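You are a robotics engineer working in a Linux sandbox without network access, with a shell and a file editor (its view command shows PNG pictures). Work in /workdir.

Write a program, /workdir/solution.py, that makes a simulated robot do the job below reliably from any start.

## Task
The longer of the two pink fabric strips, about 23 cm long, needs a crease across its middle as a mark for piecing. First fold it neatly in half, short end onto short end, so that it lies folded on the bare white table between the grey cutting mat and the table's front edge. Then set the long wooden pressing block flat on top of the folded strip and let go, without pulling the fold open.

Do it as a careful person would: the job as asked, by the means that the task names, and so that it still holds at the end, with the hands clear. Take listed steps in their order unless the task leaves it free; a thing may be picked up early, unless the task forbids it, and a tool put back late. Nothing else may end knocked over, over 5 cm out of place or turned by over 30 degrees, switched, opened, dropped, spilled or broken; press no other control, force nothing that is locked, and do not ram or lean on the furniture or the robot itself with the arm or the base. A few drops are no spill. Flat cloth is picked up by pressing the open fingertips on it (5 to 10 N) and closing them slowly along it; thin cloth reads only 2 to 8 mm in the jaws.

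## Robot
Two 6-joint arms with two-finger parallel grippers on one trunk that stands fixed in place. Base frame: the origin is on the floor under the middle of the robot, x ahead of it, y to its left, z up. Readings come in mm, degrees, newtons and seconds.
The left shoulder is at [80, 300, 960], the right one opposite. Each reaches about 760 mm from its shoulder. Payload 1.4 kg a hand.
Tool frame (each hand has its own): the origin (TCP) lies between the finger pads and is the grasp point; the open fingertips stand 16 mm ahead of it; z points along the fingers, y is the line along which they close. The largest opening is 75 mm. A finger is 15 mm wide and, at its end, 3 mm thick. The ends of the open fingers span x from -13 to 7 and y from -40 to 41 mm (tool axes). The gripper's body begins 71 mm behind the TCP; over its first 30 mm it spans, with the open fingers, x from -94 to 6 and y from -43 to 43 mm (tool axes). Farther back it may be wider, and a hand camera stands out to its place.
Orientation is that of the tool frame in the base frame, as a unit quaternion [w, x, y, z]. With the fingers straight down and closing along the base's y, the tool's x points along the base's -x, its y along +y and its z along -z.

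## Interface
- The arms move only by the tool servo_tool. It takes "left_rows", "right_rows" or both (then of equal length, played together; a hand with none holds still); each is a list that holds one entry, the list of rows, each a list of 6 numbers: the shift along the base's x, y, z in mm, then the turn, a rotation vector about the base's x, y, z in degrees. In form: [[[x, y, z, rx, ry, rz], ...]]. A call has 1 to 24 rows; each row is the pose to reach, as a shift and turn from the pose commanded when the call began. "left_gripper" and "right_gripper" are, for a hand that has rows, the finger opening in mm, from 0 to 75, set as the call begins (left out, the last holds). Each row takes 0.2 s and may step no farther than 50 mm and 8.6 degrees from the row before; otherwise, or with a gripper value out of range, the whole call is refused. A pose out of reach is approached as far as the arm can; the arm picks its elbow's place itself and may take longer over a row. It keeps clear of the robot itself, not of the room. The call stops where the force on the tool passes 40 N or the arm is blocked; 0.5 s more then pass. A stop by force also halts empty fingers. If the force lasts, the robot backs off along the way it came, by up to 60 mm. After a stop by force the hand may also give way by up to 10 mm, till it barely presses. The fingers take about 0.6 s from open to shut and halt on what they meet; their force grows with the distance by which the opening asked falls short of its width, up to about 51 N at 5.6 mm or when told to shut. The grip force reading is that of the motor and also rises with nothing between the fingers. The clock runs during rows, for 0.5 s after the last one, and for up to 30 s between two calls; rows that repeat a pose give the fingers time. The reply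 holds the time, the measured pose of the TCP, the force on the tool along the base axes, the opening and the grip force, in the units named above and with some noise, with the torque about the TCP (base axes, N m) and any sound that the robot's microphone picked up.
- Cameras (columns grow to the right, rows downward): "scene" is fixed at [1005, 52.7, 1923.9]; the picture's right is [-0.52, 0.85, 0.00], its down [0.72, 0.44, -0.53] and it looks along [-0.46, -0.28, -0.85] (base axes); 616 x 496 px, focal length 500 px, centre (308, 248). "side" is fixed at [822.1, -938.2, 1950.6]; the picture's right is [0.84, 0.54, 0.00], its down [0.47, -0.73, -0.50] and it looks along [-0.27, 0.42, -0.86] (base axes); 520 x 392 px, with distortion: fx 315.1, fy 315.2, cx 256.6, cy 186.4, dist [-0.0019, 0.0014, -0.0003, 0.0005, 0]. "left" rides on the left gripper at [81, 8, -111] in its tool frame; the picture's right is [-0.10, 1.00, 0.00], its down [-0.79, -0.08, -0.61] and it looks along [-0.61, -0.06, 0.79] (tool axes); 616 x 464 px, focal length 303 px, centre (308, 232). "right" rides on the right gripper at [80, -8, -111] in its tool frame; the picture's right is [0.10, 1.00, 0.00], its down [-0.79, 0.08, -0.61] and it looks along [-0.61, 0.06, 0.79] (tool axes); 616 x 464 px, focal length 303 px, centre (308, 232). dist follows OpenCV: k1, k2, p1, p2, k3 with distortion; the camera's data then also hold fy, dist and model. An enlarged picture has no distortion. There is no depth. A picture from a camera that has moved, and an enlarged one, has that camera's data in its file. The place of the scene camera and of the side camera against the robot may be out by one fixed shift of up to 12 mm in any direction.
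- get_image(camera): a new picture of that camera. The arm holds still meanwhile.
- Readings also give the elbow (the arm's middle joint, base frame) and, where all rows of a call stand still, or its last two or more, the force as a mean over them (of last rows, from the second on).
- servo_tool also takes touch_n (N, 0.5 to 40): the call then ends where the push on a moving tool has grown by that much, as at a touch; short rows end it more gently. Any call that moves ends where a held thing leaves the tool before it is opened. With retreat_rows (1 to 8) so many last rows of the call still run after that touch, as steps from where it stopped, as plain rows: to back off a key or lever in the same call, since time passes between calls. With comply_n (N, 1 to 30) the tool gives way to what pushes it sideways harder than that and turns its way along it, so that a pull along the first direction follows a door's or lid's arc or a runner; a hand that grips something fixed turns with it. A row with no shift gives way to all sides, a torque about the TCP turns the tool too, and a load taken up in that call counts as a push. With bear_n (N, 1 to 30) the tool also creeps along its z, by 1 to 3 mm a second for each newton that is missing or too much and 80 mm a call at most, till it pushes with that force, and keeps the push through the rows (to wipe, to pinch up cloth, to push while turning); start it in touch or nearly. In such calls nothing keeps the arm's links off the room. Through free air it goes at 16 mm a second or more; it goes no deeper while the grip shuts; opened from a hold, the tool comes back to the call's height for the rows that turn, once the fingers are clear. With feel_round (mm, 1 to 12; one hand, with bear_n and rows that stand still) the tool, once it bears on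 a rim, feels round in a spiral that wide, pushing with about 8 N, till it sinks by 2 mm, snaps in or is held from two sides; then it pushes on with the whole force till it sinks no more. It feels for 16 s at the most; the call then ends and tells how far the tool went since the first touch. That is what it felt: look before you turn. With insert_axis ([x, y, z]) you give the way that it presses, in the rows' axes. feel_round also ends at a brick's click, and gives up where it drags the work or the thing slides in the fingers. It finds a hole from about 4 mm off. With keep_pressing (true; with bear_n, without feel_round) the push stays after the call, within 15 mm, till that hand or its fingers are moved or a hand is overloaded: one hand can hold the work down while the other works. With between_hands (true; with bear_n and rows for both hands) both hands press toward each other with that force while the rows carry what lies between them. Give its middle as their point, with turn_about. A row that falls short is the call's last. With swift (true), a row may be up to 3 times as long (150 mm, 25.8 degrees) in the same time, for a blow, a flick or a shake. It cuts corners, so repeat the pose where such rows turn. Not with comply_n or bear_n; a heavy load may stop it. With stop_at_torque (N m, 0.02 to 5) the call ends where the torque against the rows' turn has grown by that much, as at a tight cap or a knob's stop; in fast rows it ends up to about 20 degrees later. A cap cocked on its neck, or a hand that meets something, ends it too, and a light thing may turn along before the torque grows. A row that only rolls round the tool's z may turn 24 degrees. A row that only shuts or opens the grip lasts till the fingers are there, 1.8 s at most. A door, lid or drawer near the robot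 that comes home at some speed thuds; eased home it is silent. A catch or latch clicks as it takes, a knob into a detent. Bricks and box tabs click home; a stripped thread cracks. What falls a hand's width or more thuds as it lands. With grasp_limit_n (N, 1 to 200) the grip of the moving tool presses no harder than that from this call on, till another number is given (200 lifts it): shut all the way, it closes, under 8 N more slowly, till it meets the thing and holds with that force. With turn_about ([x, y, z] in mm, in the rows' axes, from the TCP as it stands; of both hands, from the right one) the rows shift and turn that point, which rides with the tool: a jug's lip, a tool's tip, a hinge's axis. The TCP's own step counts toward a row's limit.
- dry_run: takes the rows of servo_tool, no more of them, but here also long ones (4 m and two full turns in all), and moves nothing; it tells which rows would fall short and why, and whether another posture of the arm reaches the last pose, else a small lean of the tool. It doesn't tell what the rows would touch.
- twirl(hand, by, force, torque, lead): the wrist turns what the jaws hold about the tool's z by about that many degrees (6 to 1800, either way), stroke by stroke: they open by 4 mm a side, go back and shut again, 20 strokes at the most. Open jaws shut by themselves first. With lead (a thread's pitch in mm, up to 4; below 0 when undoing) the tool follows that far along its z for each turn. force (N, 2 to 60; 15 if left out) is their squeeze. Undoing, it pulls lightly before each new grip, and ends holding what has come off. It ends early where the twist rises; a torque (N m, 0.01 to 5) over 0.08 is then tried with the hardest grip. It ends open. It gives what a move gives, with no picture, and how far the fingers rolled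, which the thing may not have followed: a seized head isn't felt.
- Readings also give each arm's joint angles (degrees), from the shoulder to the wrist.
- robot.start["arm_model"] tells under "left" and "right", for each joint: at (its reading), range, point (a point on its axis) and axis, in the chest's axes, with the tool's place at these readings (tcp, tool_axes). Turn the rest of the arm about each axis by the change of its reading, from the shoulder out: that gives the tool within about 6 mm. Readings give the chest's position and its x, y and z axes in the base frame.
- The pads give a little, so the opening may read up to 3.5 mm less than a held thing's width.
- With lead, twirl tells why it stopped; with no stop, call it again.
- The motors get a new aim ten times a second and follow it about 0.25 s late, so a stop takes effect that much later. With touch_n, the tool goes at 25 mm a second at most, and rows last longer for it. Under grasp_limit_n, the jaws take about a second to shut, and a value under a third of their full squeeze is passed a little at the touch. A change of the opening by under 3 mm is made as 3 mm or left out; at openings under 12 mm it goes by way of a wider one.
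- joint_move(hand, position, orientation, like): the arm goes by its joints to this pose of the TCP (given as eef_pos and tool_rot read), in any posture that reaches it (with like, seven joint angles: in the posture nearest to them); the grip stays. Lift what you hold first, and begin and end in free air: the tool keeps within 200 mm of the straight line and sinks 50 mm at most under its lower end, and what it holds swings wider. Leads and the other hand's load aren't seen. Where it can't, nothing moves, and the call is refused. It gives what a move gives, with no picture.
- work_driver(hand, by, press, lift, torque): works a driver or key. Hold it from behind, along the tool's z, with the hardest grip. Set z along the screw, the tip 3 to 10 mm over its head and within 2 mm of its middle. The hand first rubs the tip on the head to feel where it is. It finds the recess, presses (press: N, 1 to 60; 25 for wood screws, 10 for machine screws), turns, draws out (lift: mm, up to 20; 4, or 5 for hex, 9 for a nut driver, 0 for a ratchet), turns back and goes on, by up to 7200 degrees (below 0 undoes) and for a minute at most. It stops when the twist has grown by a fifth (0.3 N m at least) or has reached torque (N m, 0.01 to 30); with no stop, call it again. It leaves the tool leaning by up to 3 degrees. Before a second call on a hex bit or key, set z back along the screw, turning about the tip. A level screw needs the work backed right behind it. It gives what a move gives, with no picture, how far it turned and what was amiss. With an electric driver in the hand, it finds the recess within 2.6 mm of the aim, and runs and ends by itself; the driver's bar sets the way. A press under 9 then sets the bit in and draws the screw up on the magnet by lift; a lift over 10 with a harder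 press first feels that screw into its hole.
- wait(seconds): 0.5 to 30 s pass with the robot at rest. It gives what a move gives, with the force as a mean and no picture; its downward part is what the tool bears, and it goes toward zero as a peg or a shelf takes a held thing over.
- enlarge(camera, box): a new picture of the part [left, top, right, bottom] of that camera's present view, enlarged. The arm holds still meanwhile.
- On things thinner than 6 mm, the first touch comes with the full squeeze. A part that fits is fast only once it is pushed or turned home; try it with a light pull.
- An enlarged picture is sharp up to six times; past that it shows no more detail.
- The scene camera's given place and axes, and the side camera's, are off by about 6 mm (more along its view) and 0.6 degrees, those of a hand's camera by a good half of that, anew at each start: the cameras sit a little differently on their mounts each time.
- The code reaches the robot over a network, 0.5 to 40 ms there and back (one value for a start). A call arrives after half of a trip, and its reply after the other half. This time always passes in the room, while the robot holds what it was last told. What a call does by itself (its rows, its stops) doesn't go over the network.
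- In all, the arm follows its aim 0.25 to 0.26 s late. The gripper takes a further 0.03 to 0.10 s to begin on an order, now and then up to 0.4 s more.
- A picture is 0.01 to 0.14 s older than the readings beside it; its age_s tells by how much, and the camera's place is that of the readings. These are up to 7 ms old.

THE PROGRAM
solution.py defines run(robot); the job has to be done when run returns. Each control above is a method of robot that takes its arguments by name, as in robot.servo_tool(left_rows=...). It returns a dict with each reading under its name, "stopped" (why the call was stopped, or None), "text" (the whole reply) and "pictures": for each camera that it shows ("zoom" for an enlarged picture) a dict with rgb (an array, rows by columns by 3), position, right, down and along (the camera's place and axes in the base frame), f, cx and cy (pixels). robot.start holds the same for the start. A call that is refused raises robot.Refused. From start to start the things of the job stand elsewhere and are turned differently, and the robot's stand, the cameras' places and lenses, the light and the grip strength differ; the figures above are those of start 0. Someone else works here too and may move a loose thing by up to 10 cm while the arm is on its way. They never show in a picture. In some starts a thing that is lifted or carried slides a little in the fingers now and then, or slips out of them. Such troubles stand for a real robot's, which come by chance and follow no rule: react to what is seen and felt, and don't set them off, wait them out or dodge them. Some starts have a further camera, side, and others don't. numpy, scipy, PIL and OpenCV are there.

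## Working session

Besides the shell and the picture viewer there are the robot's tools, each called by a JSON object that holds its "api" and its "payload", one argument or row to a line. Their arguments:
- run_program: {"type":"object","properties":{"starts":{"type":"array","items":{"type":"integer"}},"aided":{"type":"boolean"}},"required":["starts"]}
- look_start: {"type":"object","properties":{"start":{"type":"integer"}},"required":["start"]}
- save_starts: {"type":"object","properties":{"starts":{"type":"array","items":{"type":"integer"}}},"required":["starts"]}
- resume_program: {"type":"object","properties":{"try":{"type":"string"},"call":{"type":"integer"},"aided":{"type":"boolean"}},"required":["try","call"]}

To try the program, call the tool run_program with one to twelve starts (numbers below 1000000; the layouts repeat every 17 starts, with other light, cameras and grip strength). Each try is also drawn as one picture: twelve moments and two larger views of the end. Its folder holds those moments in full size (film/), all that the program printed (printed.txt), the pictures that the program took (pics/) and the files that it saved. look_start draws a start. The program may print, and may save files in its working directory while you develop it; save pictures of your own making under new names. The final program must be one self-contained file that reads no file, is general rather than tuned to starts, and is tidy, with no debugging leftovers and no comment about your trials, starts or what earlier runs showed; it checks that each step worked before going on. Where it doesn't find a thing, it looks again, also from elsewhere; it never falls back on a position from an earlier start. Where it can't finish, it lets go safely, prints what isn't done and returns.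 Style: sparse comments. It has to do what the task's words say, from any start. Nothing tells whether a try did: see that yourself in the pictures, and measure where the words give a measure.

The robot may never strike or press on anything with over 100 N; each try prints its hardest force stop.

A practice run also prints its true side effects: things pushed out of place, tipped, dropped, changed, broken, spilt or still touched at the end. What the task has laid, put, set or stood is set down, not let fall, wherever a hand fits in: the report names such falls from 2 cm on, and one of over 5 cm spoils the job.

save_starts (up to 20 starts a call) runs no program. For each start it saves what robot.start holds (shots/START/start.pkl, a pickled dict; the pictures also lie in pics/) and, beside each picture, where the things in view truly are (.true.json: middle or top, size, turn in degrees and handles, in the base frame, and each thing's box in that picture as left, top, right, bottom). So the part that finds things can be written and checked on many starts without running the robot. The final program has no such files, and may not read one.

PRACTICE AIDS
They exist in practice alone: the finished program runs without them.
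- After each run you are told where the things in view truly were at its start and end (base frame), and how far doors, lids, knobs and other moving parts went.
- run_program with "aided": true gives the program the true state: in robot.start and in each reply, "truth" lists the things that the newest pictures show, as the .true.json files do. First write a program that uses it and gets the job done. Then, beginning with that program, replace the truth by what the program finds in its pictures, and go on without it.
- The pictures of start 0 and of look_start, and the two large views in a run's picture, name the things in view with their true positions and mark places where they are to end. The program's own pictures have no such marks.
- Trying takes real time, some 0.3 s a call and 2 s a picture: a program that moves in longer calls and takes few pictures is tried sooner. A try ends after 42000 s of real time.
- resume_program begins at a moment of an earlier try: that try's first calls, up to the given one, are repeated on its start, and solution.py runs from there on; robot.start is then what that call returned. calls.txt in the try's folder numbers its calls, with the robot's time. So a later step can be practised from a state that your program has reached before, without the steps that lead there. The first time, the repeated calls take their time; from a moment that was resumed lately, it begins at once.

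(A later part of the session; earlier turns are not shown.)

View /workdir/tmp/m0.png

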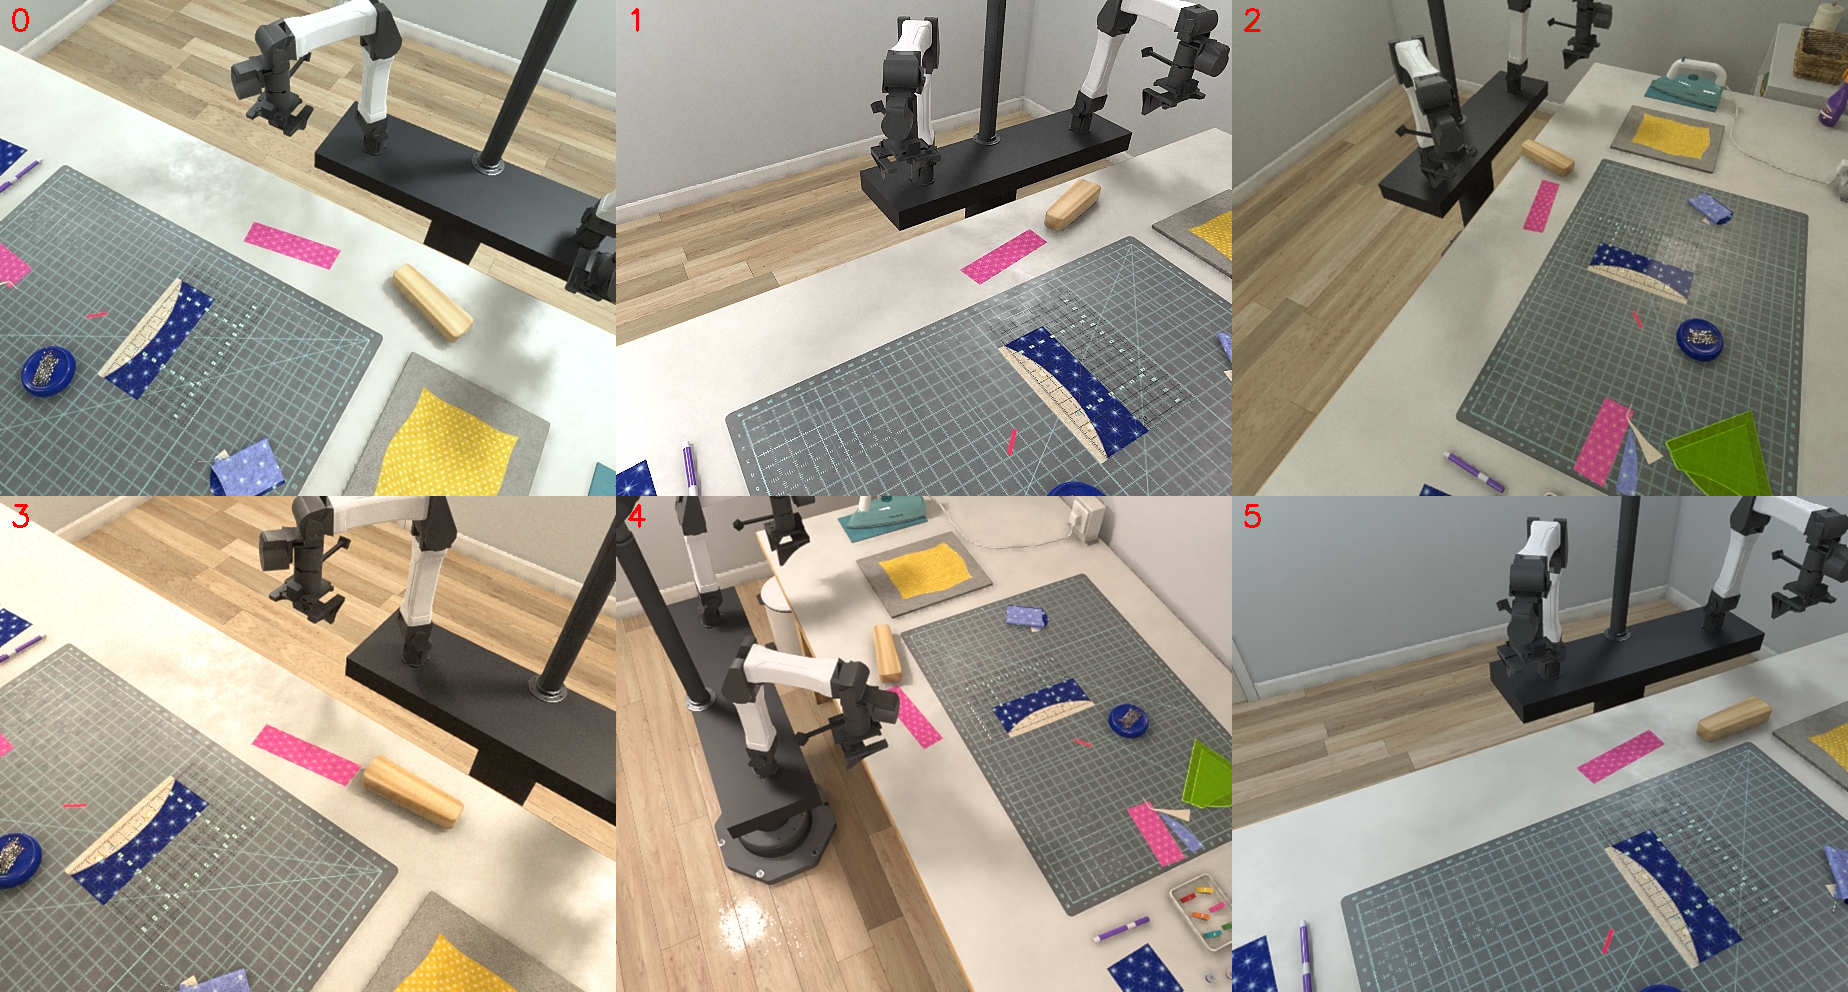

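View /workdir/tmp/m6.png

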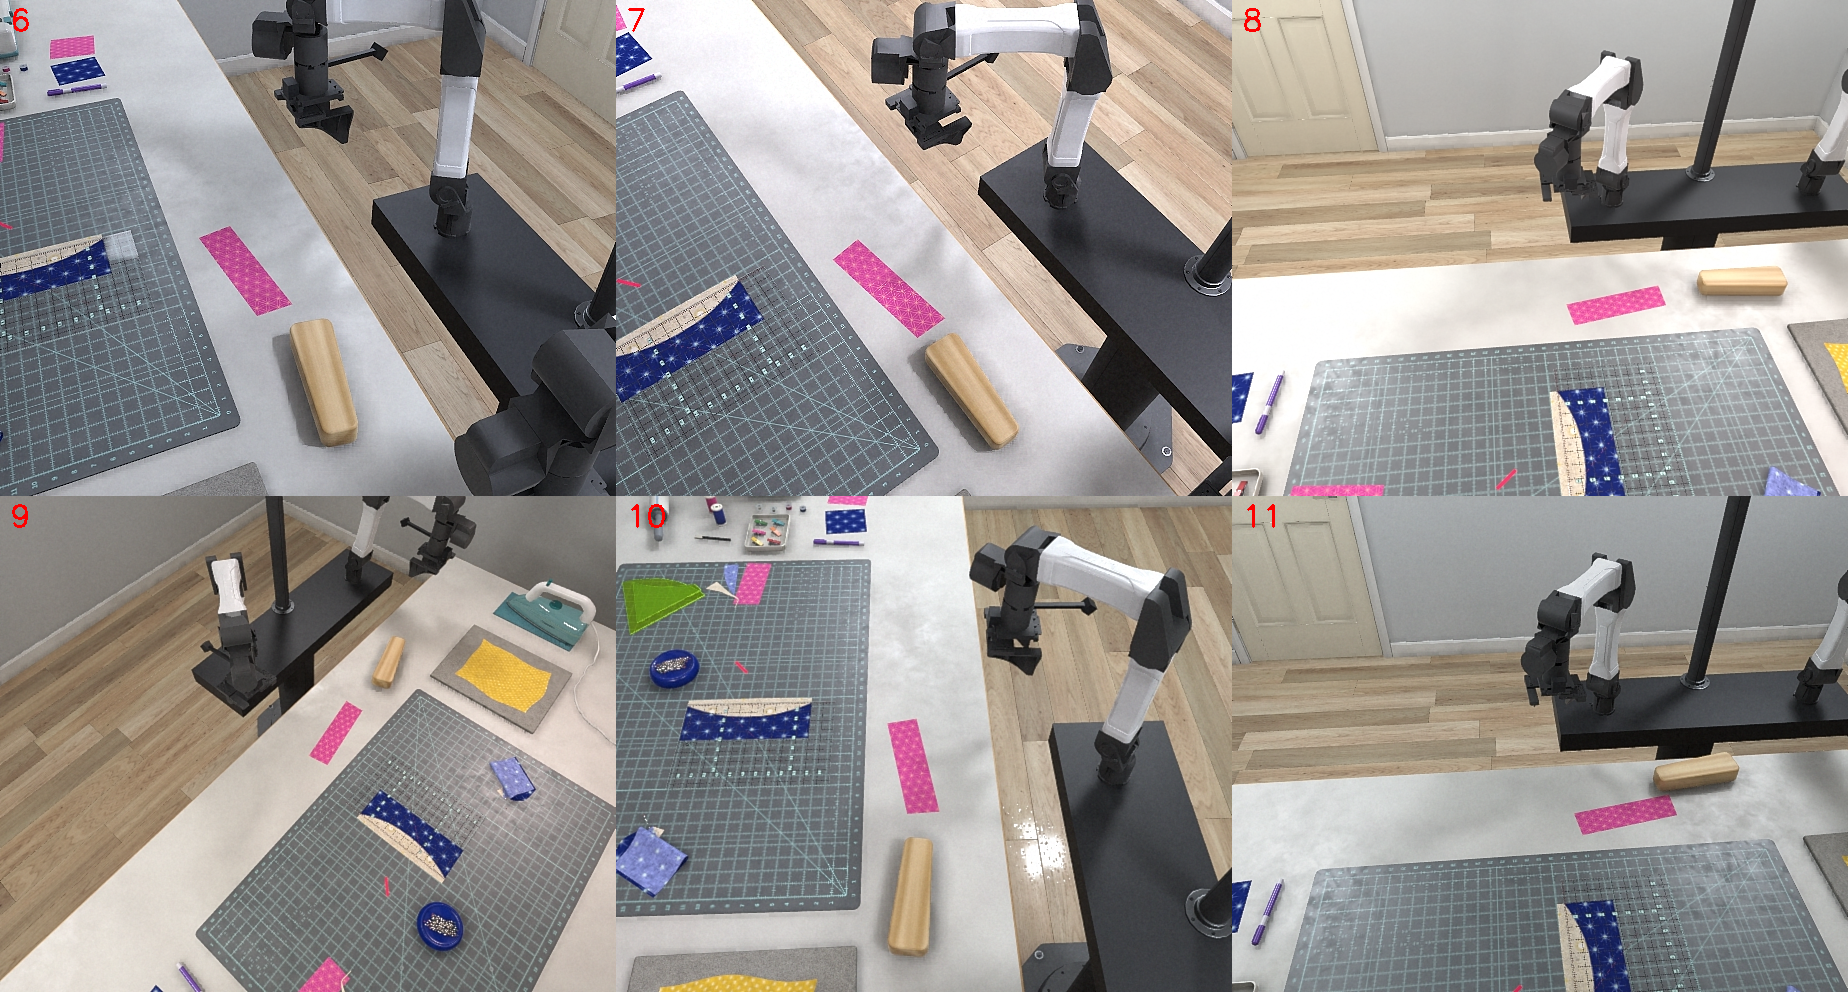

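View /workdir/tmp/m12.png

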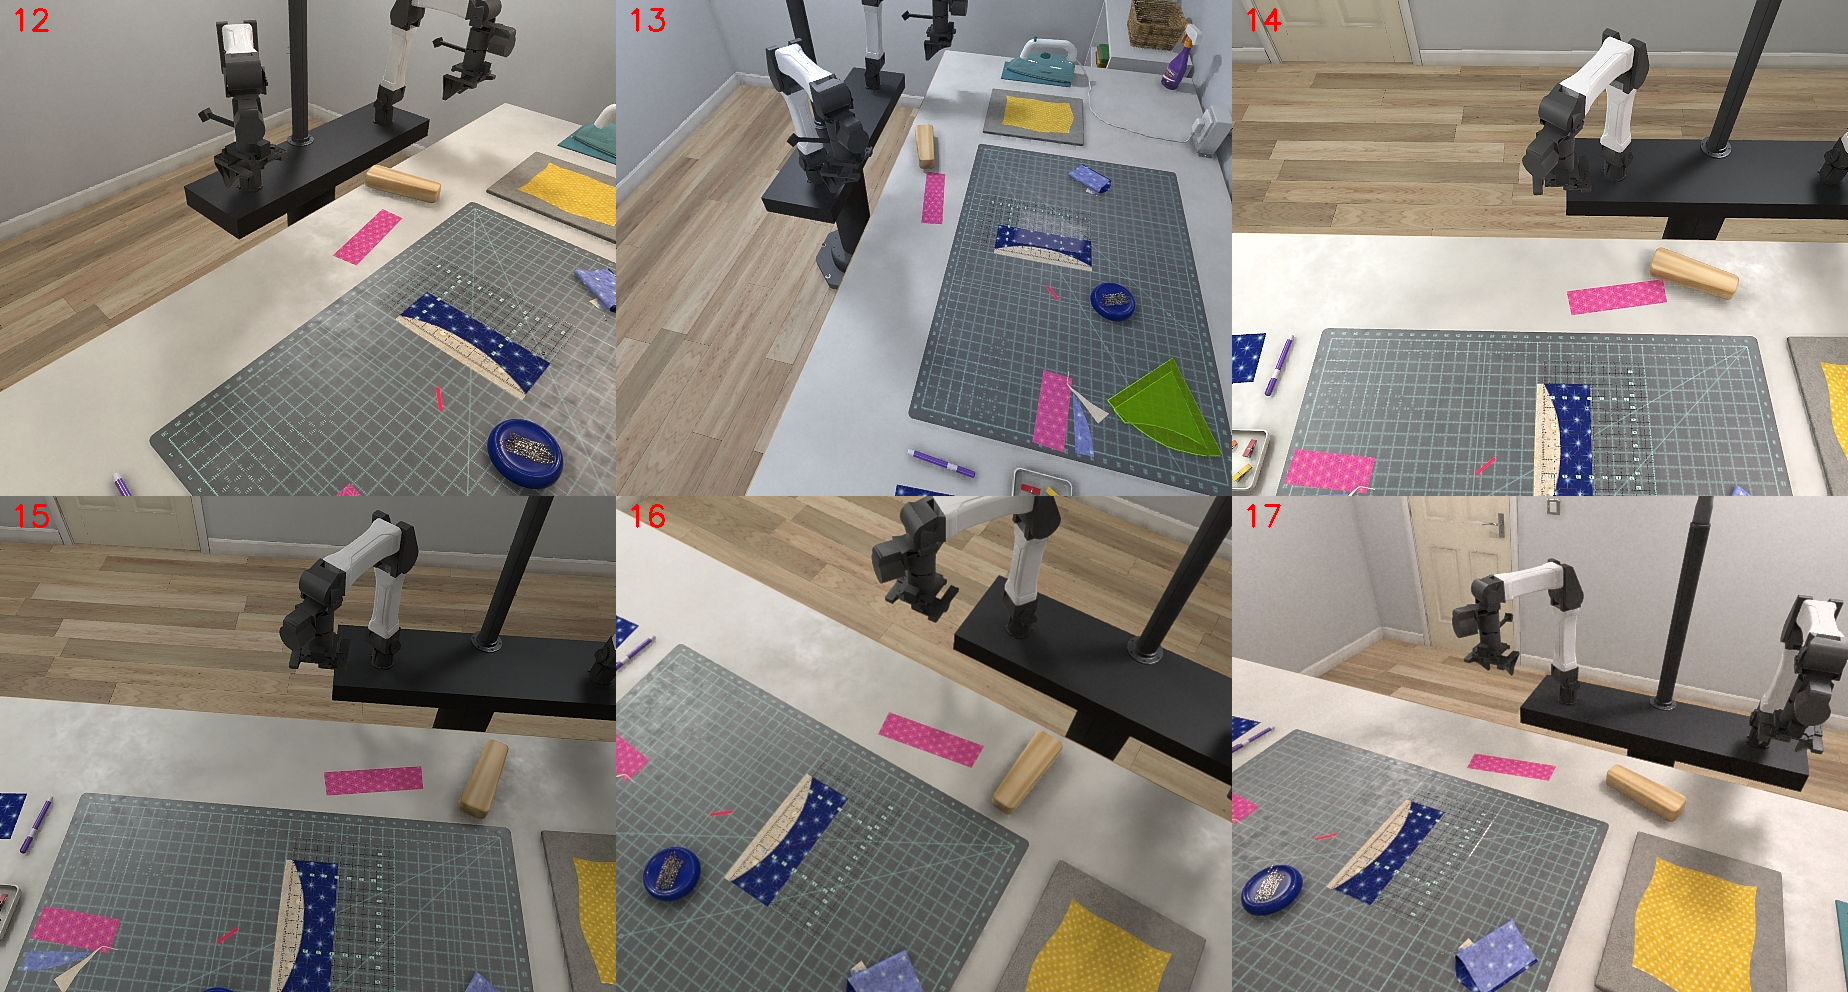

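```bash
mkdir -p /workdir/dev && cd /workdir && cat > dev/lib0.py <<'EOF'
import numpy as np, cv2, pickle
from scipy.spatial.transform import Rotation as Rot

def quat_to_R(q):
    return Rot.from_quat([q[1], q[2], q[3], q[0]]).as_matrix()
DOWN = np.diag([-1.0, 1.0, -1.0])
def down_R(yaw=0, pitch=0, roll=0):
    return Rot.from_euler('z', yaw, degrees=True).as_matrix() @ DOWN @ Rot.from_euler('yx', [pitch, roll], degrees=True).as_matrix()
def project(pic, P):
    d = np.asarray(P, float) - pic['position']
    z = d @ pic['along']
    return np.stack([pic['cx'] + pic['f'] * (d @ pic['right']) / z, pic['cy'] + pic['f'] * (d @ pic['down']) / z], -1)
LOG = []
def keep(tag, r):
    LOG.append((tag, r))
def dump():
    pickle.dump(LOG, open('log.pkl', 'wb'))
class Arm:
    def __init__(s, robot, side):
        s.robot, s.side = robot, side
        s.read(robot.start)
        s.cp, s.cR = s.p.copy(), s.R.copy()
    def read(s, r):
        s.last = r
        s.p = np.array(r[s.side + '_eef_pos'], float)
        s.R = quat_to_R(r[s.side + '_tool_rot'])
        s.f = np.array(r[s.side + '_wrist_force'], float)
        s.w = r[s.side + '_width']
    def show(s, tag):
        r = s.last
        e = Rot.from_matrix(s.R @ s.cR.T).as_rotvec(degrees=True)
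        print(f"{tag}: t={r['time']} p={s.p} err={np.round(s.p-s.cp,1)} rerr={np.round(e,1)} F={s.f} M={r[s.side+'_moment']} w={s.w} gf={r[s.side+'_finger_force']} q={r[s.side+'_joint angles']} stop={r['stopped']}")
    def rows(s, poses, grip=None, tag='', **kw):
        rows = [list(map(float, np.r_[p - s.cp, Rot.from_matrix(R @ s.cR.T).as_rotvec(degrees=True)])) for p, R in poses]
        a = {s.side + '_rows': [rows]}
        if grip is not None:
            a[s.side + '_gripper'] = float(grip)
        r = s.robot.servo_tool(**a, **kw)
        s.read(r)
        s.cp, s.cR = np.array(poses[-1][0], float), poses[-1][1]
        s.show(tag)
        keep(tag, r)
        return r
    def move(s, p=None, R=None, step=30, astep=7, hold=0, **kw):
        p = s.cp if p is None else np.array(p, float)
        R = s.cR if R is None else R
        rv = Rot.from_matrix(R @ s.cR.T).as_rotvec()
        n = int(max(1, np.ceil(np.linalg.norm(p - s.cp) / step), np.ceil(np.degrees(np.linalg.norm(rv)) / astep)))
        poses = [(s.cp + (p - s.cp) * k / n, Rot.from_rotvec(rv * k / n).as_matrix() @ s.cR) for k in range(1, n + 1)]
        poses += [poses[-1]] * hold
        for i in range(0, len(poses), 24):
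            r = s.rows(poses[i:i + 24], **kw)
            if r['stopped']:
                break
        return r
def zoom(robot, cam, P, half, tag=''):
    pic = robot.start['pictures'][cam]
    u, v = project(pic, P)
    h = half * pic['f'] / np.linalg.norm(np.asarray(P) - pic['position'])
    r = robot.enlarge(camera=cam, box=[int(u - h), int(v - h * .75), int(u + h), int(v + h * .75)])
    keep('zoom' + tag, r)
    return r
def snap(robot, cam, tag=''):
    r = robot.get_image(camera=cam)
    keep('snap' + tag, r)
    return r
def truth(r, name):
    t = r.get('truth')
    if isinstance(t, dict):
        t = t.get('things')
    for o in t or []:
        if name in o['name'] and 'cutting' not in o['name']:
            return o
EOF
cat > dev/e1.py <<'EOF'
def run(robot):
    print(robot.start['truth'])
    A = Arm(robot, 'right')
    b = truth(robot.start, 'clapper'); c = truth(robot.start, 'strip')
    r = zoom(robot, 'scene', b['centre'], 140); print(r['text']); print({k: v for k, v in r['pictures']['zoom'].items() if k != 'rgb'}, r['pictures']['zoom']['rgb'].shape)
    zoom(robot, 'side', b['centre'], 140)
    zoom(robot, 'scene', c['centre'], 160)
    r = A.move([440, -318, 1000], down_R(0), tag='over'); print(r['text']); print(r.keys(), list(r.get('pictures', {})))
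    snap(robot, 'right')
    A.move([440, -318, 1000], down_R(0), tag='same')
    A.move([440, -318, 1000], down_R(0), tag='same', grip=0, hold=3)
    snap(robot, 'right')
    r = robot.dry_run(right_rows=[[[100, -150, -100, 0, 0, 0]]]); print(r['text'], r.keys())
    A.move([400, -400, 930], down_R(0), tag='low', grip=40)
    r = A.move([400, -400, 880], down_R(0), tag='touch', step=4, touch_n=4); print(r['text'])
    snap(robot, 'right')
    zoom(robot, 'scene', A.p, 100)
    A.cp = A.p.copy()
    r = A.move(tag='zero', hold=2); print(r['text'])
    r = A.move(tag='bear', hold=5, bear_n=7); print(r['text'])
    r = A.move(tag='zero', hold=2); print(r['text'])
    r = A.move(A.cp + [0, 0, 50], tag='up', hold=2); print(r['text'])
    dump()
EOF
cat dev/lib0.py dev/e1.py > solution.py
```

```text
(no output)
```

{"api": "run_program", "payload": {
  "starts": [0],
  "aided": true
}}

```text
start 0: the program ran to its end; ended at 15 s after 17 calls; force stops 0; side effects: none; picture: runs/002_start0/film.png
truly, at the start (base frame, mm): long pink fabric strip middle [470.0, -318.0, 880.0], its own corners [[458.0, -436.0, 880.0], [520.0, -425.0, 880.0], [482.0, -204.0, 880.0], [420.0, -207.0, 880.0]], 100% lying open; cutting table front strip top [425.0, -500.0, 880.0], turned -90.0 degrees; wooden pressing clapper middle [446.0, 33.0, 900.0], turned 71.0 degrees
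truly, at the end (base frame, mm): long pink fabric strip middle [470.0, -318.0, 880.0], its own corners [[458.0, -436.0, 880.0], [520.0, -425.0, 880.0], [482.0, -204.0, 880.0], [420.0, -207.0, 880.0]], 100% lying open; cutting table front strip top [425.0, -500.0, 880.0], turned -90.0 degrees; wooden pressing clapper middle [446.0, 33.0, 900.0], turned 71.0 degrees; clear quilting ruler middle [792.0, -378.0, 885.0], turned -90.0 degrees; blue and cream quilt unit middle [819.0, -445.0, 883.0], its own corners [[683.0, -389.0, 883.0], [685.0, -499.0, 883.0], [950.0, -499.0, 883.0], [950.0, -390.0, 883.0]], 100% lying open
.001, 1.0, -0.002]
right_wrist_force: [4.5, -2.2, 8.5]
right_mean force: [1.5, -0.93, 5.74]
right_moment: [0.18, 0.03, 0.05]
right_width: 39.8
right_finger_force: 0.0
right_joint angles: [-18.0, 25.2, 0.0, 92.8, 60.7, 89.8, -18.1]
right_elbow: [186.1, -340.9, 1199.1]
right joints allow a turn about the tool's z of: [140.0, -100.0]
chest position: [-0.1, -0.0, 960.1]
chest axes: [[1.0, 0.0, 0.0001], [0.0, 1.0, -0.0001], [-0.0001, 0.0001, 1.0]]
zero: t=13.3 p=[ 379.7 -417.5  895.2] err=[ 0.1  0.3 -1. ] rerr=[-0.2 -1.3  0.1] F=[ 2.6 -1.4  8.4] M=[0.19, 0.03, -0.02] w=39.8 gf=0.1 q=[-18.0, 25.2, 0.0, 92.8, 60.7, 89.8, -18.1] stop=None
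time: 13.3
left_eef_pos: [305.4, 300.3, 1033.2]
left_tool_rot: [0.001, 0.0, 1.0, -0.004]
left_wrist_force: [-0.7, -0.2, -0.3]
left_mean force: [0.03, 0.03, 0.08]
left_moment: [0.0, -0.01, 0.02]
left_width: 74.9
left_finger_force: 0.1
left_joint angles: [-0.4, 4.8, 0.0, 87.4, 87.7, 89.5, -0.3]
left_elbow: [102.1, 299.9, 1223.0]
right_eef_pos: [379.7, -417.5, 895.2]
right_tool_rot: [0.011, -0.001, 1.0, -0.002]
right_wrist_force: [2.6, -1.4, 8.4]
right_mean force: [3.28, -1.41, 7.6]
right_moment: [0.19, 0.03, -0.02]
right_width: 39.8
right_finger_force: 0.1
right_joint angles: [-18.0, 25.2, 0.0, 92.8, 60.7, 89.8, -18.1]
right_elbow: [186.1, -340.9, 1199.1]
right joints allow a turn about the tool's z of: [140.0, -100.0]
chest position: [-0.1, -0.0, 960.1]
chest axes: [[1.0, 0.0, 0.0001], [0.0, 1.0, -0.0001], [-0.0001, 0.0001, 1.0]]
up: t=14.7 p=[ 378.6 -417.8  929.1] err=[ -1.    0.  -17.1] rerr=[0.3 0.2 0. ] F=[-0.9 -0.4 -1. ] M=[0.04, -0.03, -0.04] w=40.2 gf=0.1 q=[-18.1, 25.1, 0.0, 85.4, 69.8, 89.8, -18.1] stop=None
time: 14.7
left_eef_pos: [305.4, 300.3, 1033.2]
left_tool_rot: [0.001, 0.0, 1.0, -0.004]
left_wrist_force: [-0.5, 0.0, 0.0]
left_mean force: [-0.01, -0.09, 0.22]
left_moment: [0.02, -0.03, 0.0]
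left_width: 74.9
left_finger_force: 0.1
left_joint angles: [-0.4, 4.8, 0.0, 87.4, 87.7, 89.5, -0.3]
left_elbow: [102.1, 299.9, 1223.0]
right_eef_pos: [378.6, -417.8, 929.1]
right_tool_rot: [-0.002, 0.0, 1.0, 0.003]
right_wrist_force: [-0.9, -0.4, -1.0]
right_mean force: [-0.3, -0.03, -1.93]
right_moment: [0.04, -0.03, -0.04]
right_width: 40.2
right_finger_force: 0.1
right_joint angles: [-18.1, 25.1, 0.0, 85.4, 69.8, 89.8, -18.1]
right_elbow: [186.1, -340.9, 1199.1]
right joints allow a turn about the tool's z of: [140.0, -100.0]
chest position: [-0.0, -0.1, 960.1]
chest axes: [[1.0, 0.0, 0.0], [0.0, 1.0, 0.0], [0.0, 0.0, 1.0]]
```

```bash
cd /workdir; ls -R runs/002_start0 | head -60; cat runs/002_start0/calls.txt | cut -c1-200; grep -v '^left_\|^chest' runs/002_start0/printed.txt | cut -c1-400 | grep -v '^right_\(eef\|tool\|wrist\|moment\|width\|finger\|joint\|elbow\)'
```

```text
runs/002_start0:
calls.txt
film
film.png
log.pkl
pics
printed.txt
solution.py

runs/002_start0/film:
00_0s.png
01_0s.png
02_5s.png
03_5s.png
04_5s.png
05_5s.png
06_10s.png
07_10s.png
08_10s.png
09_10s.png
10_15s.png
11_15s.png

runs/002_start0/pics:
000_left.json
000_left.png
000_right.json
000_right.png
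000_scene.json
000_scene.png
000_side.json
000_side.png
001_zoom.json
001_zoom.png
002_zoom.json
002_zoom.png
003_zoom.json
003_zoom.png
005_right.json
005_right.png
008_right.json
008_right.png
013_right.json
013_right.png
014_zoom.json
014_zoom.png
1 0.1 s enlarge
2 0.1 s enlarge
3 0.1 s enlarge
4 2.5 s servo_tool
5 2.5 s get_image
6 3.2 s servo_tool
7 5.0 s servo_tool
8 5.0 s get_image
9 5.0 s dry_run
10 6.3 s servo_tool
11 9.3 s servo_tool
12 9.3 s get_image
13 9.3 s enlarge
14 10.5 s servo_tool
15 12.2 s servo_tool
16 13.3 s servo_tool
17 14.7 s servo_tool
[{'name': 'long pink fabric strip', 'centre': [470.0, -318.0, 880.0], 'corners': [[520.0, -425.0, 880.0], [482.0, -204.0, 880.0], [420.0, -207.0, 880.0], [458.0, -436.0, 880.0]], 'top_z': 880.0, 'own_corners': [[458.0, -436.0, 880.0], [520.0, -425.0, 880.0], [482.0, -204.0, 880.0], [420.0, -207.0, 880.0]], 'lies_open': 1.0}, {'name': 'cutting table front strip', 'top': [425.0, -500.0, 880.0], 'siz
5.13 times; it has an f, cx and cy of its own
{'position': array([1005. ,   52.7, 1923.9]), 'right': array([-0.5211,  0.8535,  0.    ]), 'down': array([ 0.7218,  0.4407, -0.5337]), 'along': array([-0.4555, -0.2781, -0.8457]), 'f': 2568.3, 'cx': -313.1, 'cy': -54.9, 'age_s': 0.119} (496, 616, 3)
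over: t=2.5 p=[ 415.1 -336.5 1002. ] err=[-24.9 -18.5   2. ] rerr=[ 0.3 -0.9 -0. ] F=[-3.1 -0.8 -1.1] M=[0.06, -0.04, 0.03] w=74.9 gf=0.1 q=[-5.4, 29.6, 0.0, 61.9, 87.6, 89.6, -5.4] stop=None
time: 2.5
right hand out of reach, approached as far as the arm can: row 9 (row 9: joint 4 at its end (1 is at the shoulder); short by 28.0 mm and 0.0 degrees)
right joints allow a turn about the tool's z of: [130.0, -110.0]
dict_keys(['stopped', 'text', 'time', 'left_eef_pos', 'left_tool_rot', 'left_wrist_force', 'left_moment', 'left_width', 'left_finger_force', 'left_joint angles', 'left_elbow', 'right_eef_pos', 'right_tool_rot', 'right_wrist_force', 'right_moment', 'right_width', 'right_finger_force', 'right_joint angles', 'right_elbow', 'right hand out of reach, approached as far as the arm can', "right joints all
same: t=3.2 p=[ 415.  -336.5 1002. ] err=[-25.  -18.5   2. ] rerr=[ 0.3 -0.9 -0. ] F=[-4.1 -0.6 -2.1] M=[0.04, -0.04, 0.03] w=74.9 gf=0.0 q=[-5.4, 29.6, 0.0, 61.9, 87.6, 89.6, -5.4] stop=None
same: t=5.0 p=[ 415.2 -336.4 1002. ] err=[-24.8 -18.4   2. ] rerr=[ 0.3 -0.9 -0. ] F=[-2.   0.3 -0.9] M=[0.0, -0.02, -0.02] w=0.0 gf=34.4 q=[-5.4, 29.6, 0.0, 61.9, 87.6, 89.6, -5.4] stop=None
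right hand would fall short: row 1 (row 1: joint 4 at its end (1 is at the shoulder); short by 94.0 mm and 0.0 degrees; no clear posture reaches the last pose from here; it does with the tool turned by [0.0, -15.0, 0.0] degrees about the base axes) dict_keys(['stopped', 'text', 'right hand would fall short', 'truth', 'pictures'])
low: t=6.3 p=[ 375.1 -418.5  926.2] err=[-24.9 -18.5  -3.8] rerr=[ 0.3  0.1 -0.1] F=[ 5.9 -1.5  1.1] M=[0.04, 0.01, -0.02] w=40.2 gf=0.0 q=[-18.4, 24.4, 0.0, 87.1, 68.7, 89.8, -18.3] stop=None
touch: t=9.3 p=[ 379.6 -417.8  896.2] err=[-20.4 -17.8  16.2] rerr=[-0.1 -1.1 -0. ] F=[ 3.1 -1.3  1.4] M=[0.04, 0.01, 0.0] w=40.2 gf=0.0 q=[-18.1, 25.2, 0.0, 92.6, 61.0, 89.8, -18.1] stop=stopped in row 12 (right hand): the force on the tool changed by as much as was asked; the commanded pose now lies on the row's line, as far along as the tool got
time: 9.3
right joints allow a turn about the tool's z of: [140.0, -100.0]
stopped in row 12 (right hand): the force on the tool changed by as much as was asked; the commanded pose now lies on the row's line, as far along as the tool got
zero: t=10.5 p=[ 378.  -416.6  896.4] err=[-1.6  1.2  0.2] rerr=[-0.  -0.7  0.1] F=[-2.7  0.1 -0.3] M=[0.01, -0.02, 0.04] w=40.2 gf=0.0 q=[-18.0, 25.3, 0.0, 92.5, 61.5, 89.8, -18.1] stop=None
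time: 10.5
right_mean force: [-2.29, 0.7, -0.38]
right joints allow a turn about the tool's z of: [140.0, -100.0]
bear: t=12.2 p=[ 379.8 -417.4  895.2] err=[ 0.2  0.4 -1. ] rerr=[-0.2 -1.3  0.1] F=[ 4.5 -2.2  8.5] M=[0.18, 0.03, 0.05] w=39.8 gf=0.0 q=[-18.0, 25.2, 0.0, 92.8, 60.7, 89.8, -18.1] stop=None
time: 12.2
right_mean force: [1.5, -0.93, 5.74]
right joints allow a turn about the tool's z of: [140.0, -100.0]
zero: t=13.3 p=[ 379.7 -417.5  895.2] err=[ 0.1  0.3 -1. ] rerr=[-0.2 -1.3  0.1] F=[ 2.6 -1.4  8.4] M=[0.19, 0.03, -0.02] w=39.8 gf=0.1 q=[-18.0, 25.2, 0.0, 92.8, 60.7, 89.8, -18.1] stop=None
time: 13.3
right_mean force: [3.28, -1.41, 7.6]
right joints allow a turn about the tool's z of: [140.0, -100.0]
up: t=14.7 p=[ 378.6 -417.8  929.1] err=[ -1.    0.  -17.1] rerr=[0.3 0.2 0. ] F=[-0.9 -0.4 -1. ] M=[0.04, -0.03, -0.04] w=40.2 gf=0.1 q=[-18.1, 25.1, 0.0, 85.4, 69.8, 89.8, -18.1] stop=None
time: 14.7
right_mean force: [-0.3, -0.03, -1.93]
right joints allow a turn about the tool's z of: [140.0, -100.0]
```

View /workdir/runs/002_start0/film.png

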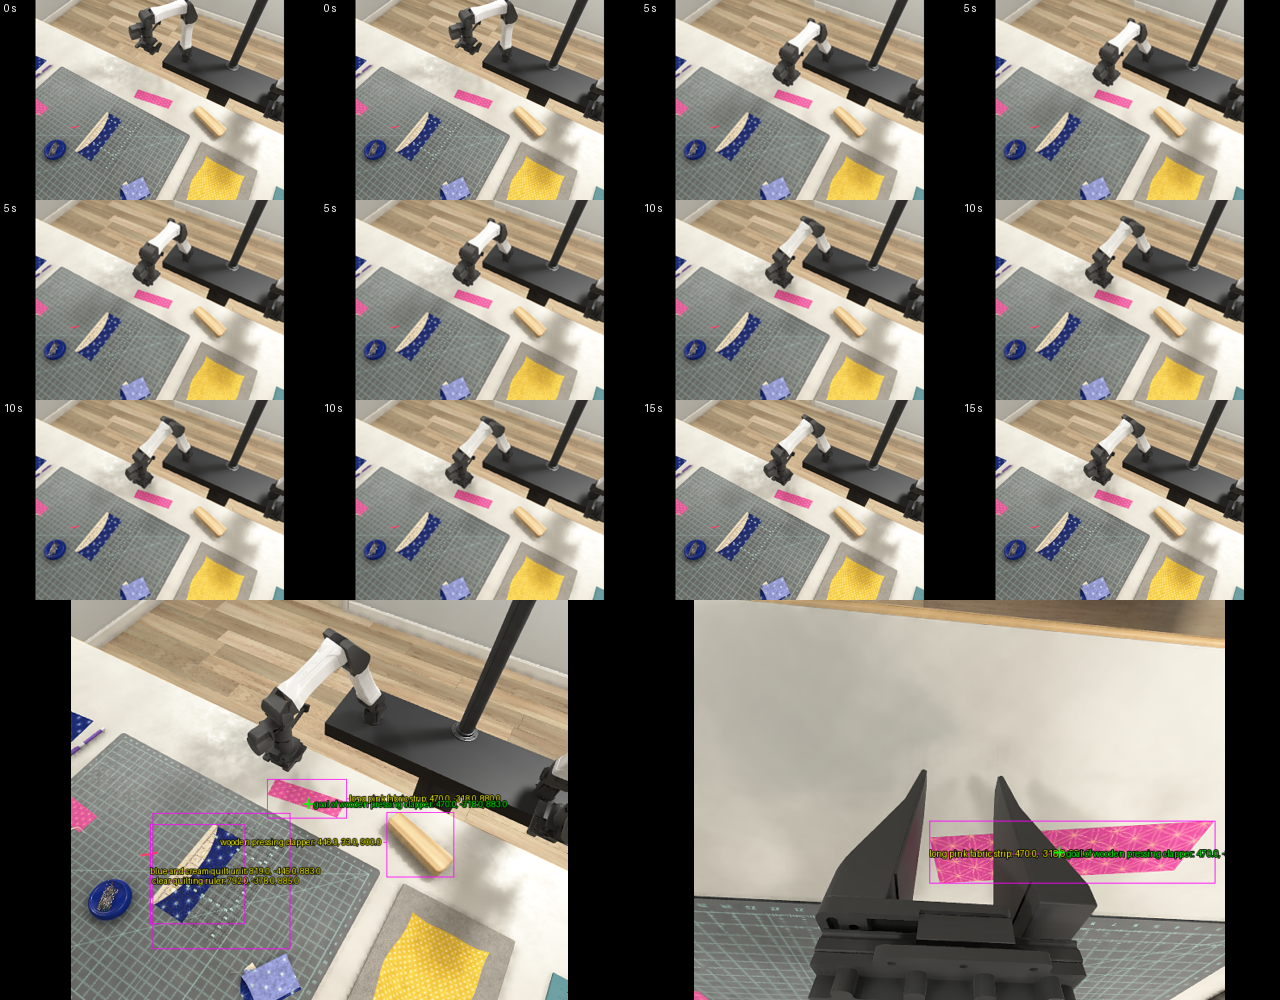

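```bash
cd /workdir; cat > dev/mont.py <<'EOF'
import sys, cv2, numpy as np, os
out, cols = sys.argv[1], int(sys.argv[2])
W = int(os.environ.get('W', 616)); H = int(W * 0.78)
ims = []
for f in sys.argv[3:]:
    im = cv2.imread(f)
    s = min(W / im.shape[1], H / im.shape[0])
    im = cv2.resize(im, None, fx=s, fy=s, interpolation=cv2.INTER_AREA)
    c = np.zeros((H, W, 3), np.uint8); c[:im.shape[0], :im.shape[1]] = im[:H, :W]
    parts = f.split('/')
    cv2.putText(c, (parts[1] + ' ' if len(parts) > 2 else '') + parts[-1][:-4], (4, 16), 0, .5, (0, 0, 255), 1)
    ims.append(c)
while len(ims) % cols: ims.append(np.zeros_like(ims[0]))
cv2.imwrite(out, np.vstack([np.hstack(ims[i:i + cols]) for i in range(0, len(ims), cols)]))
EOF
P=runs/002_start0/pics; python3 dev/mont.py tmp/a.png 3 $P/001_zoom.png $P/002_zoom.png $P/003_zoom.png $P/005_right.png $P/008_right.png $P/014_zoom.png
```

```text
(no output)
```

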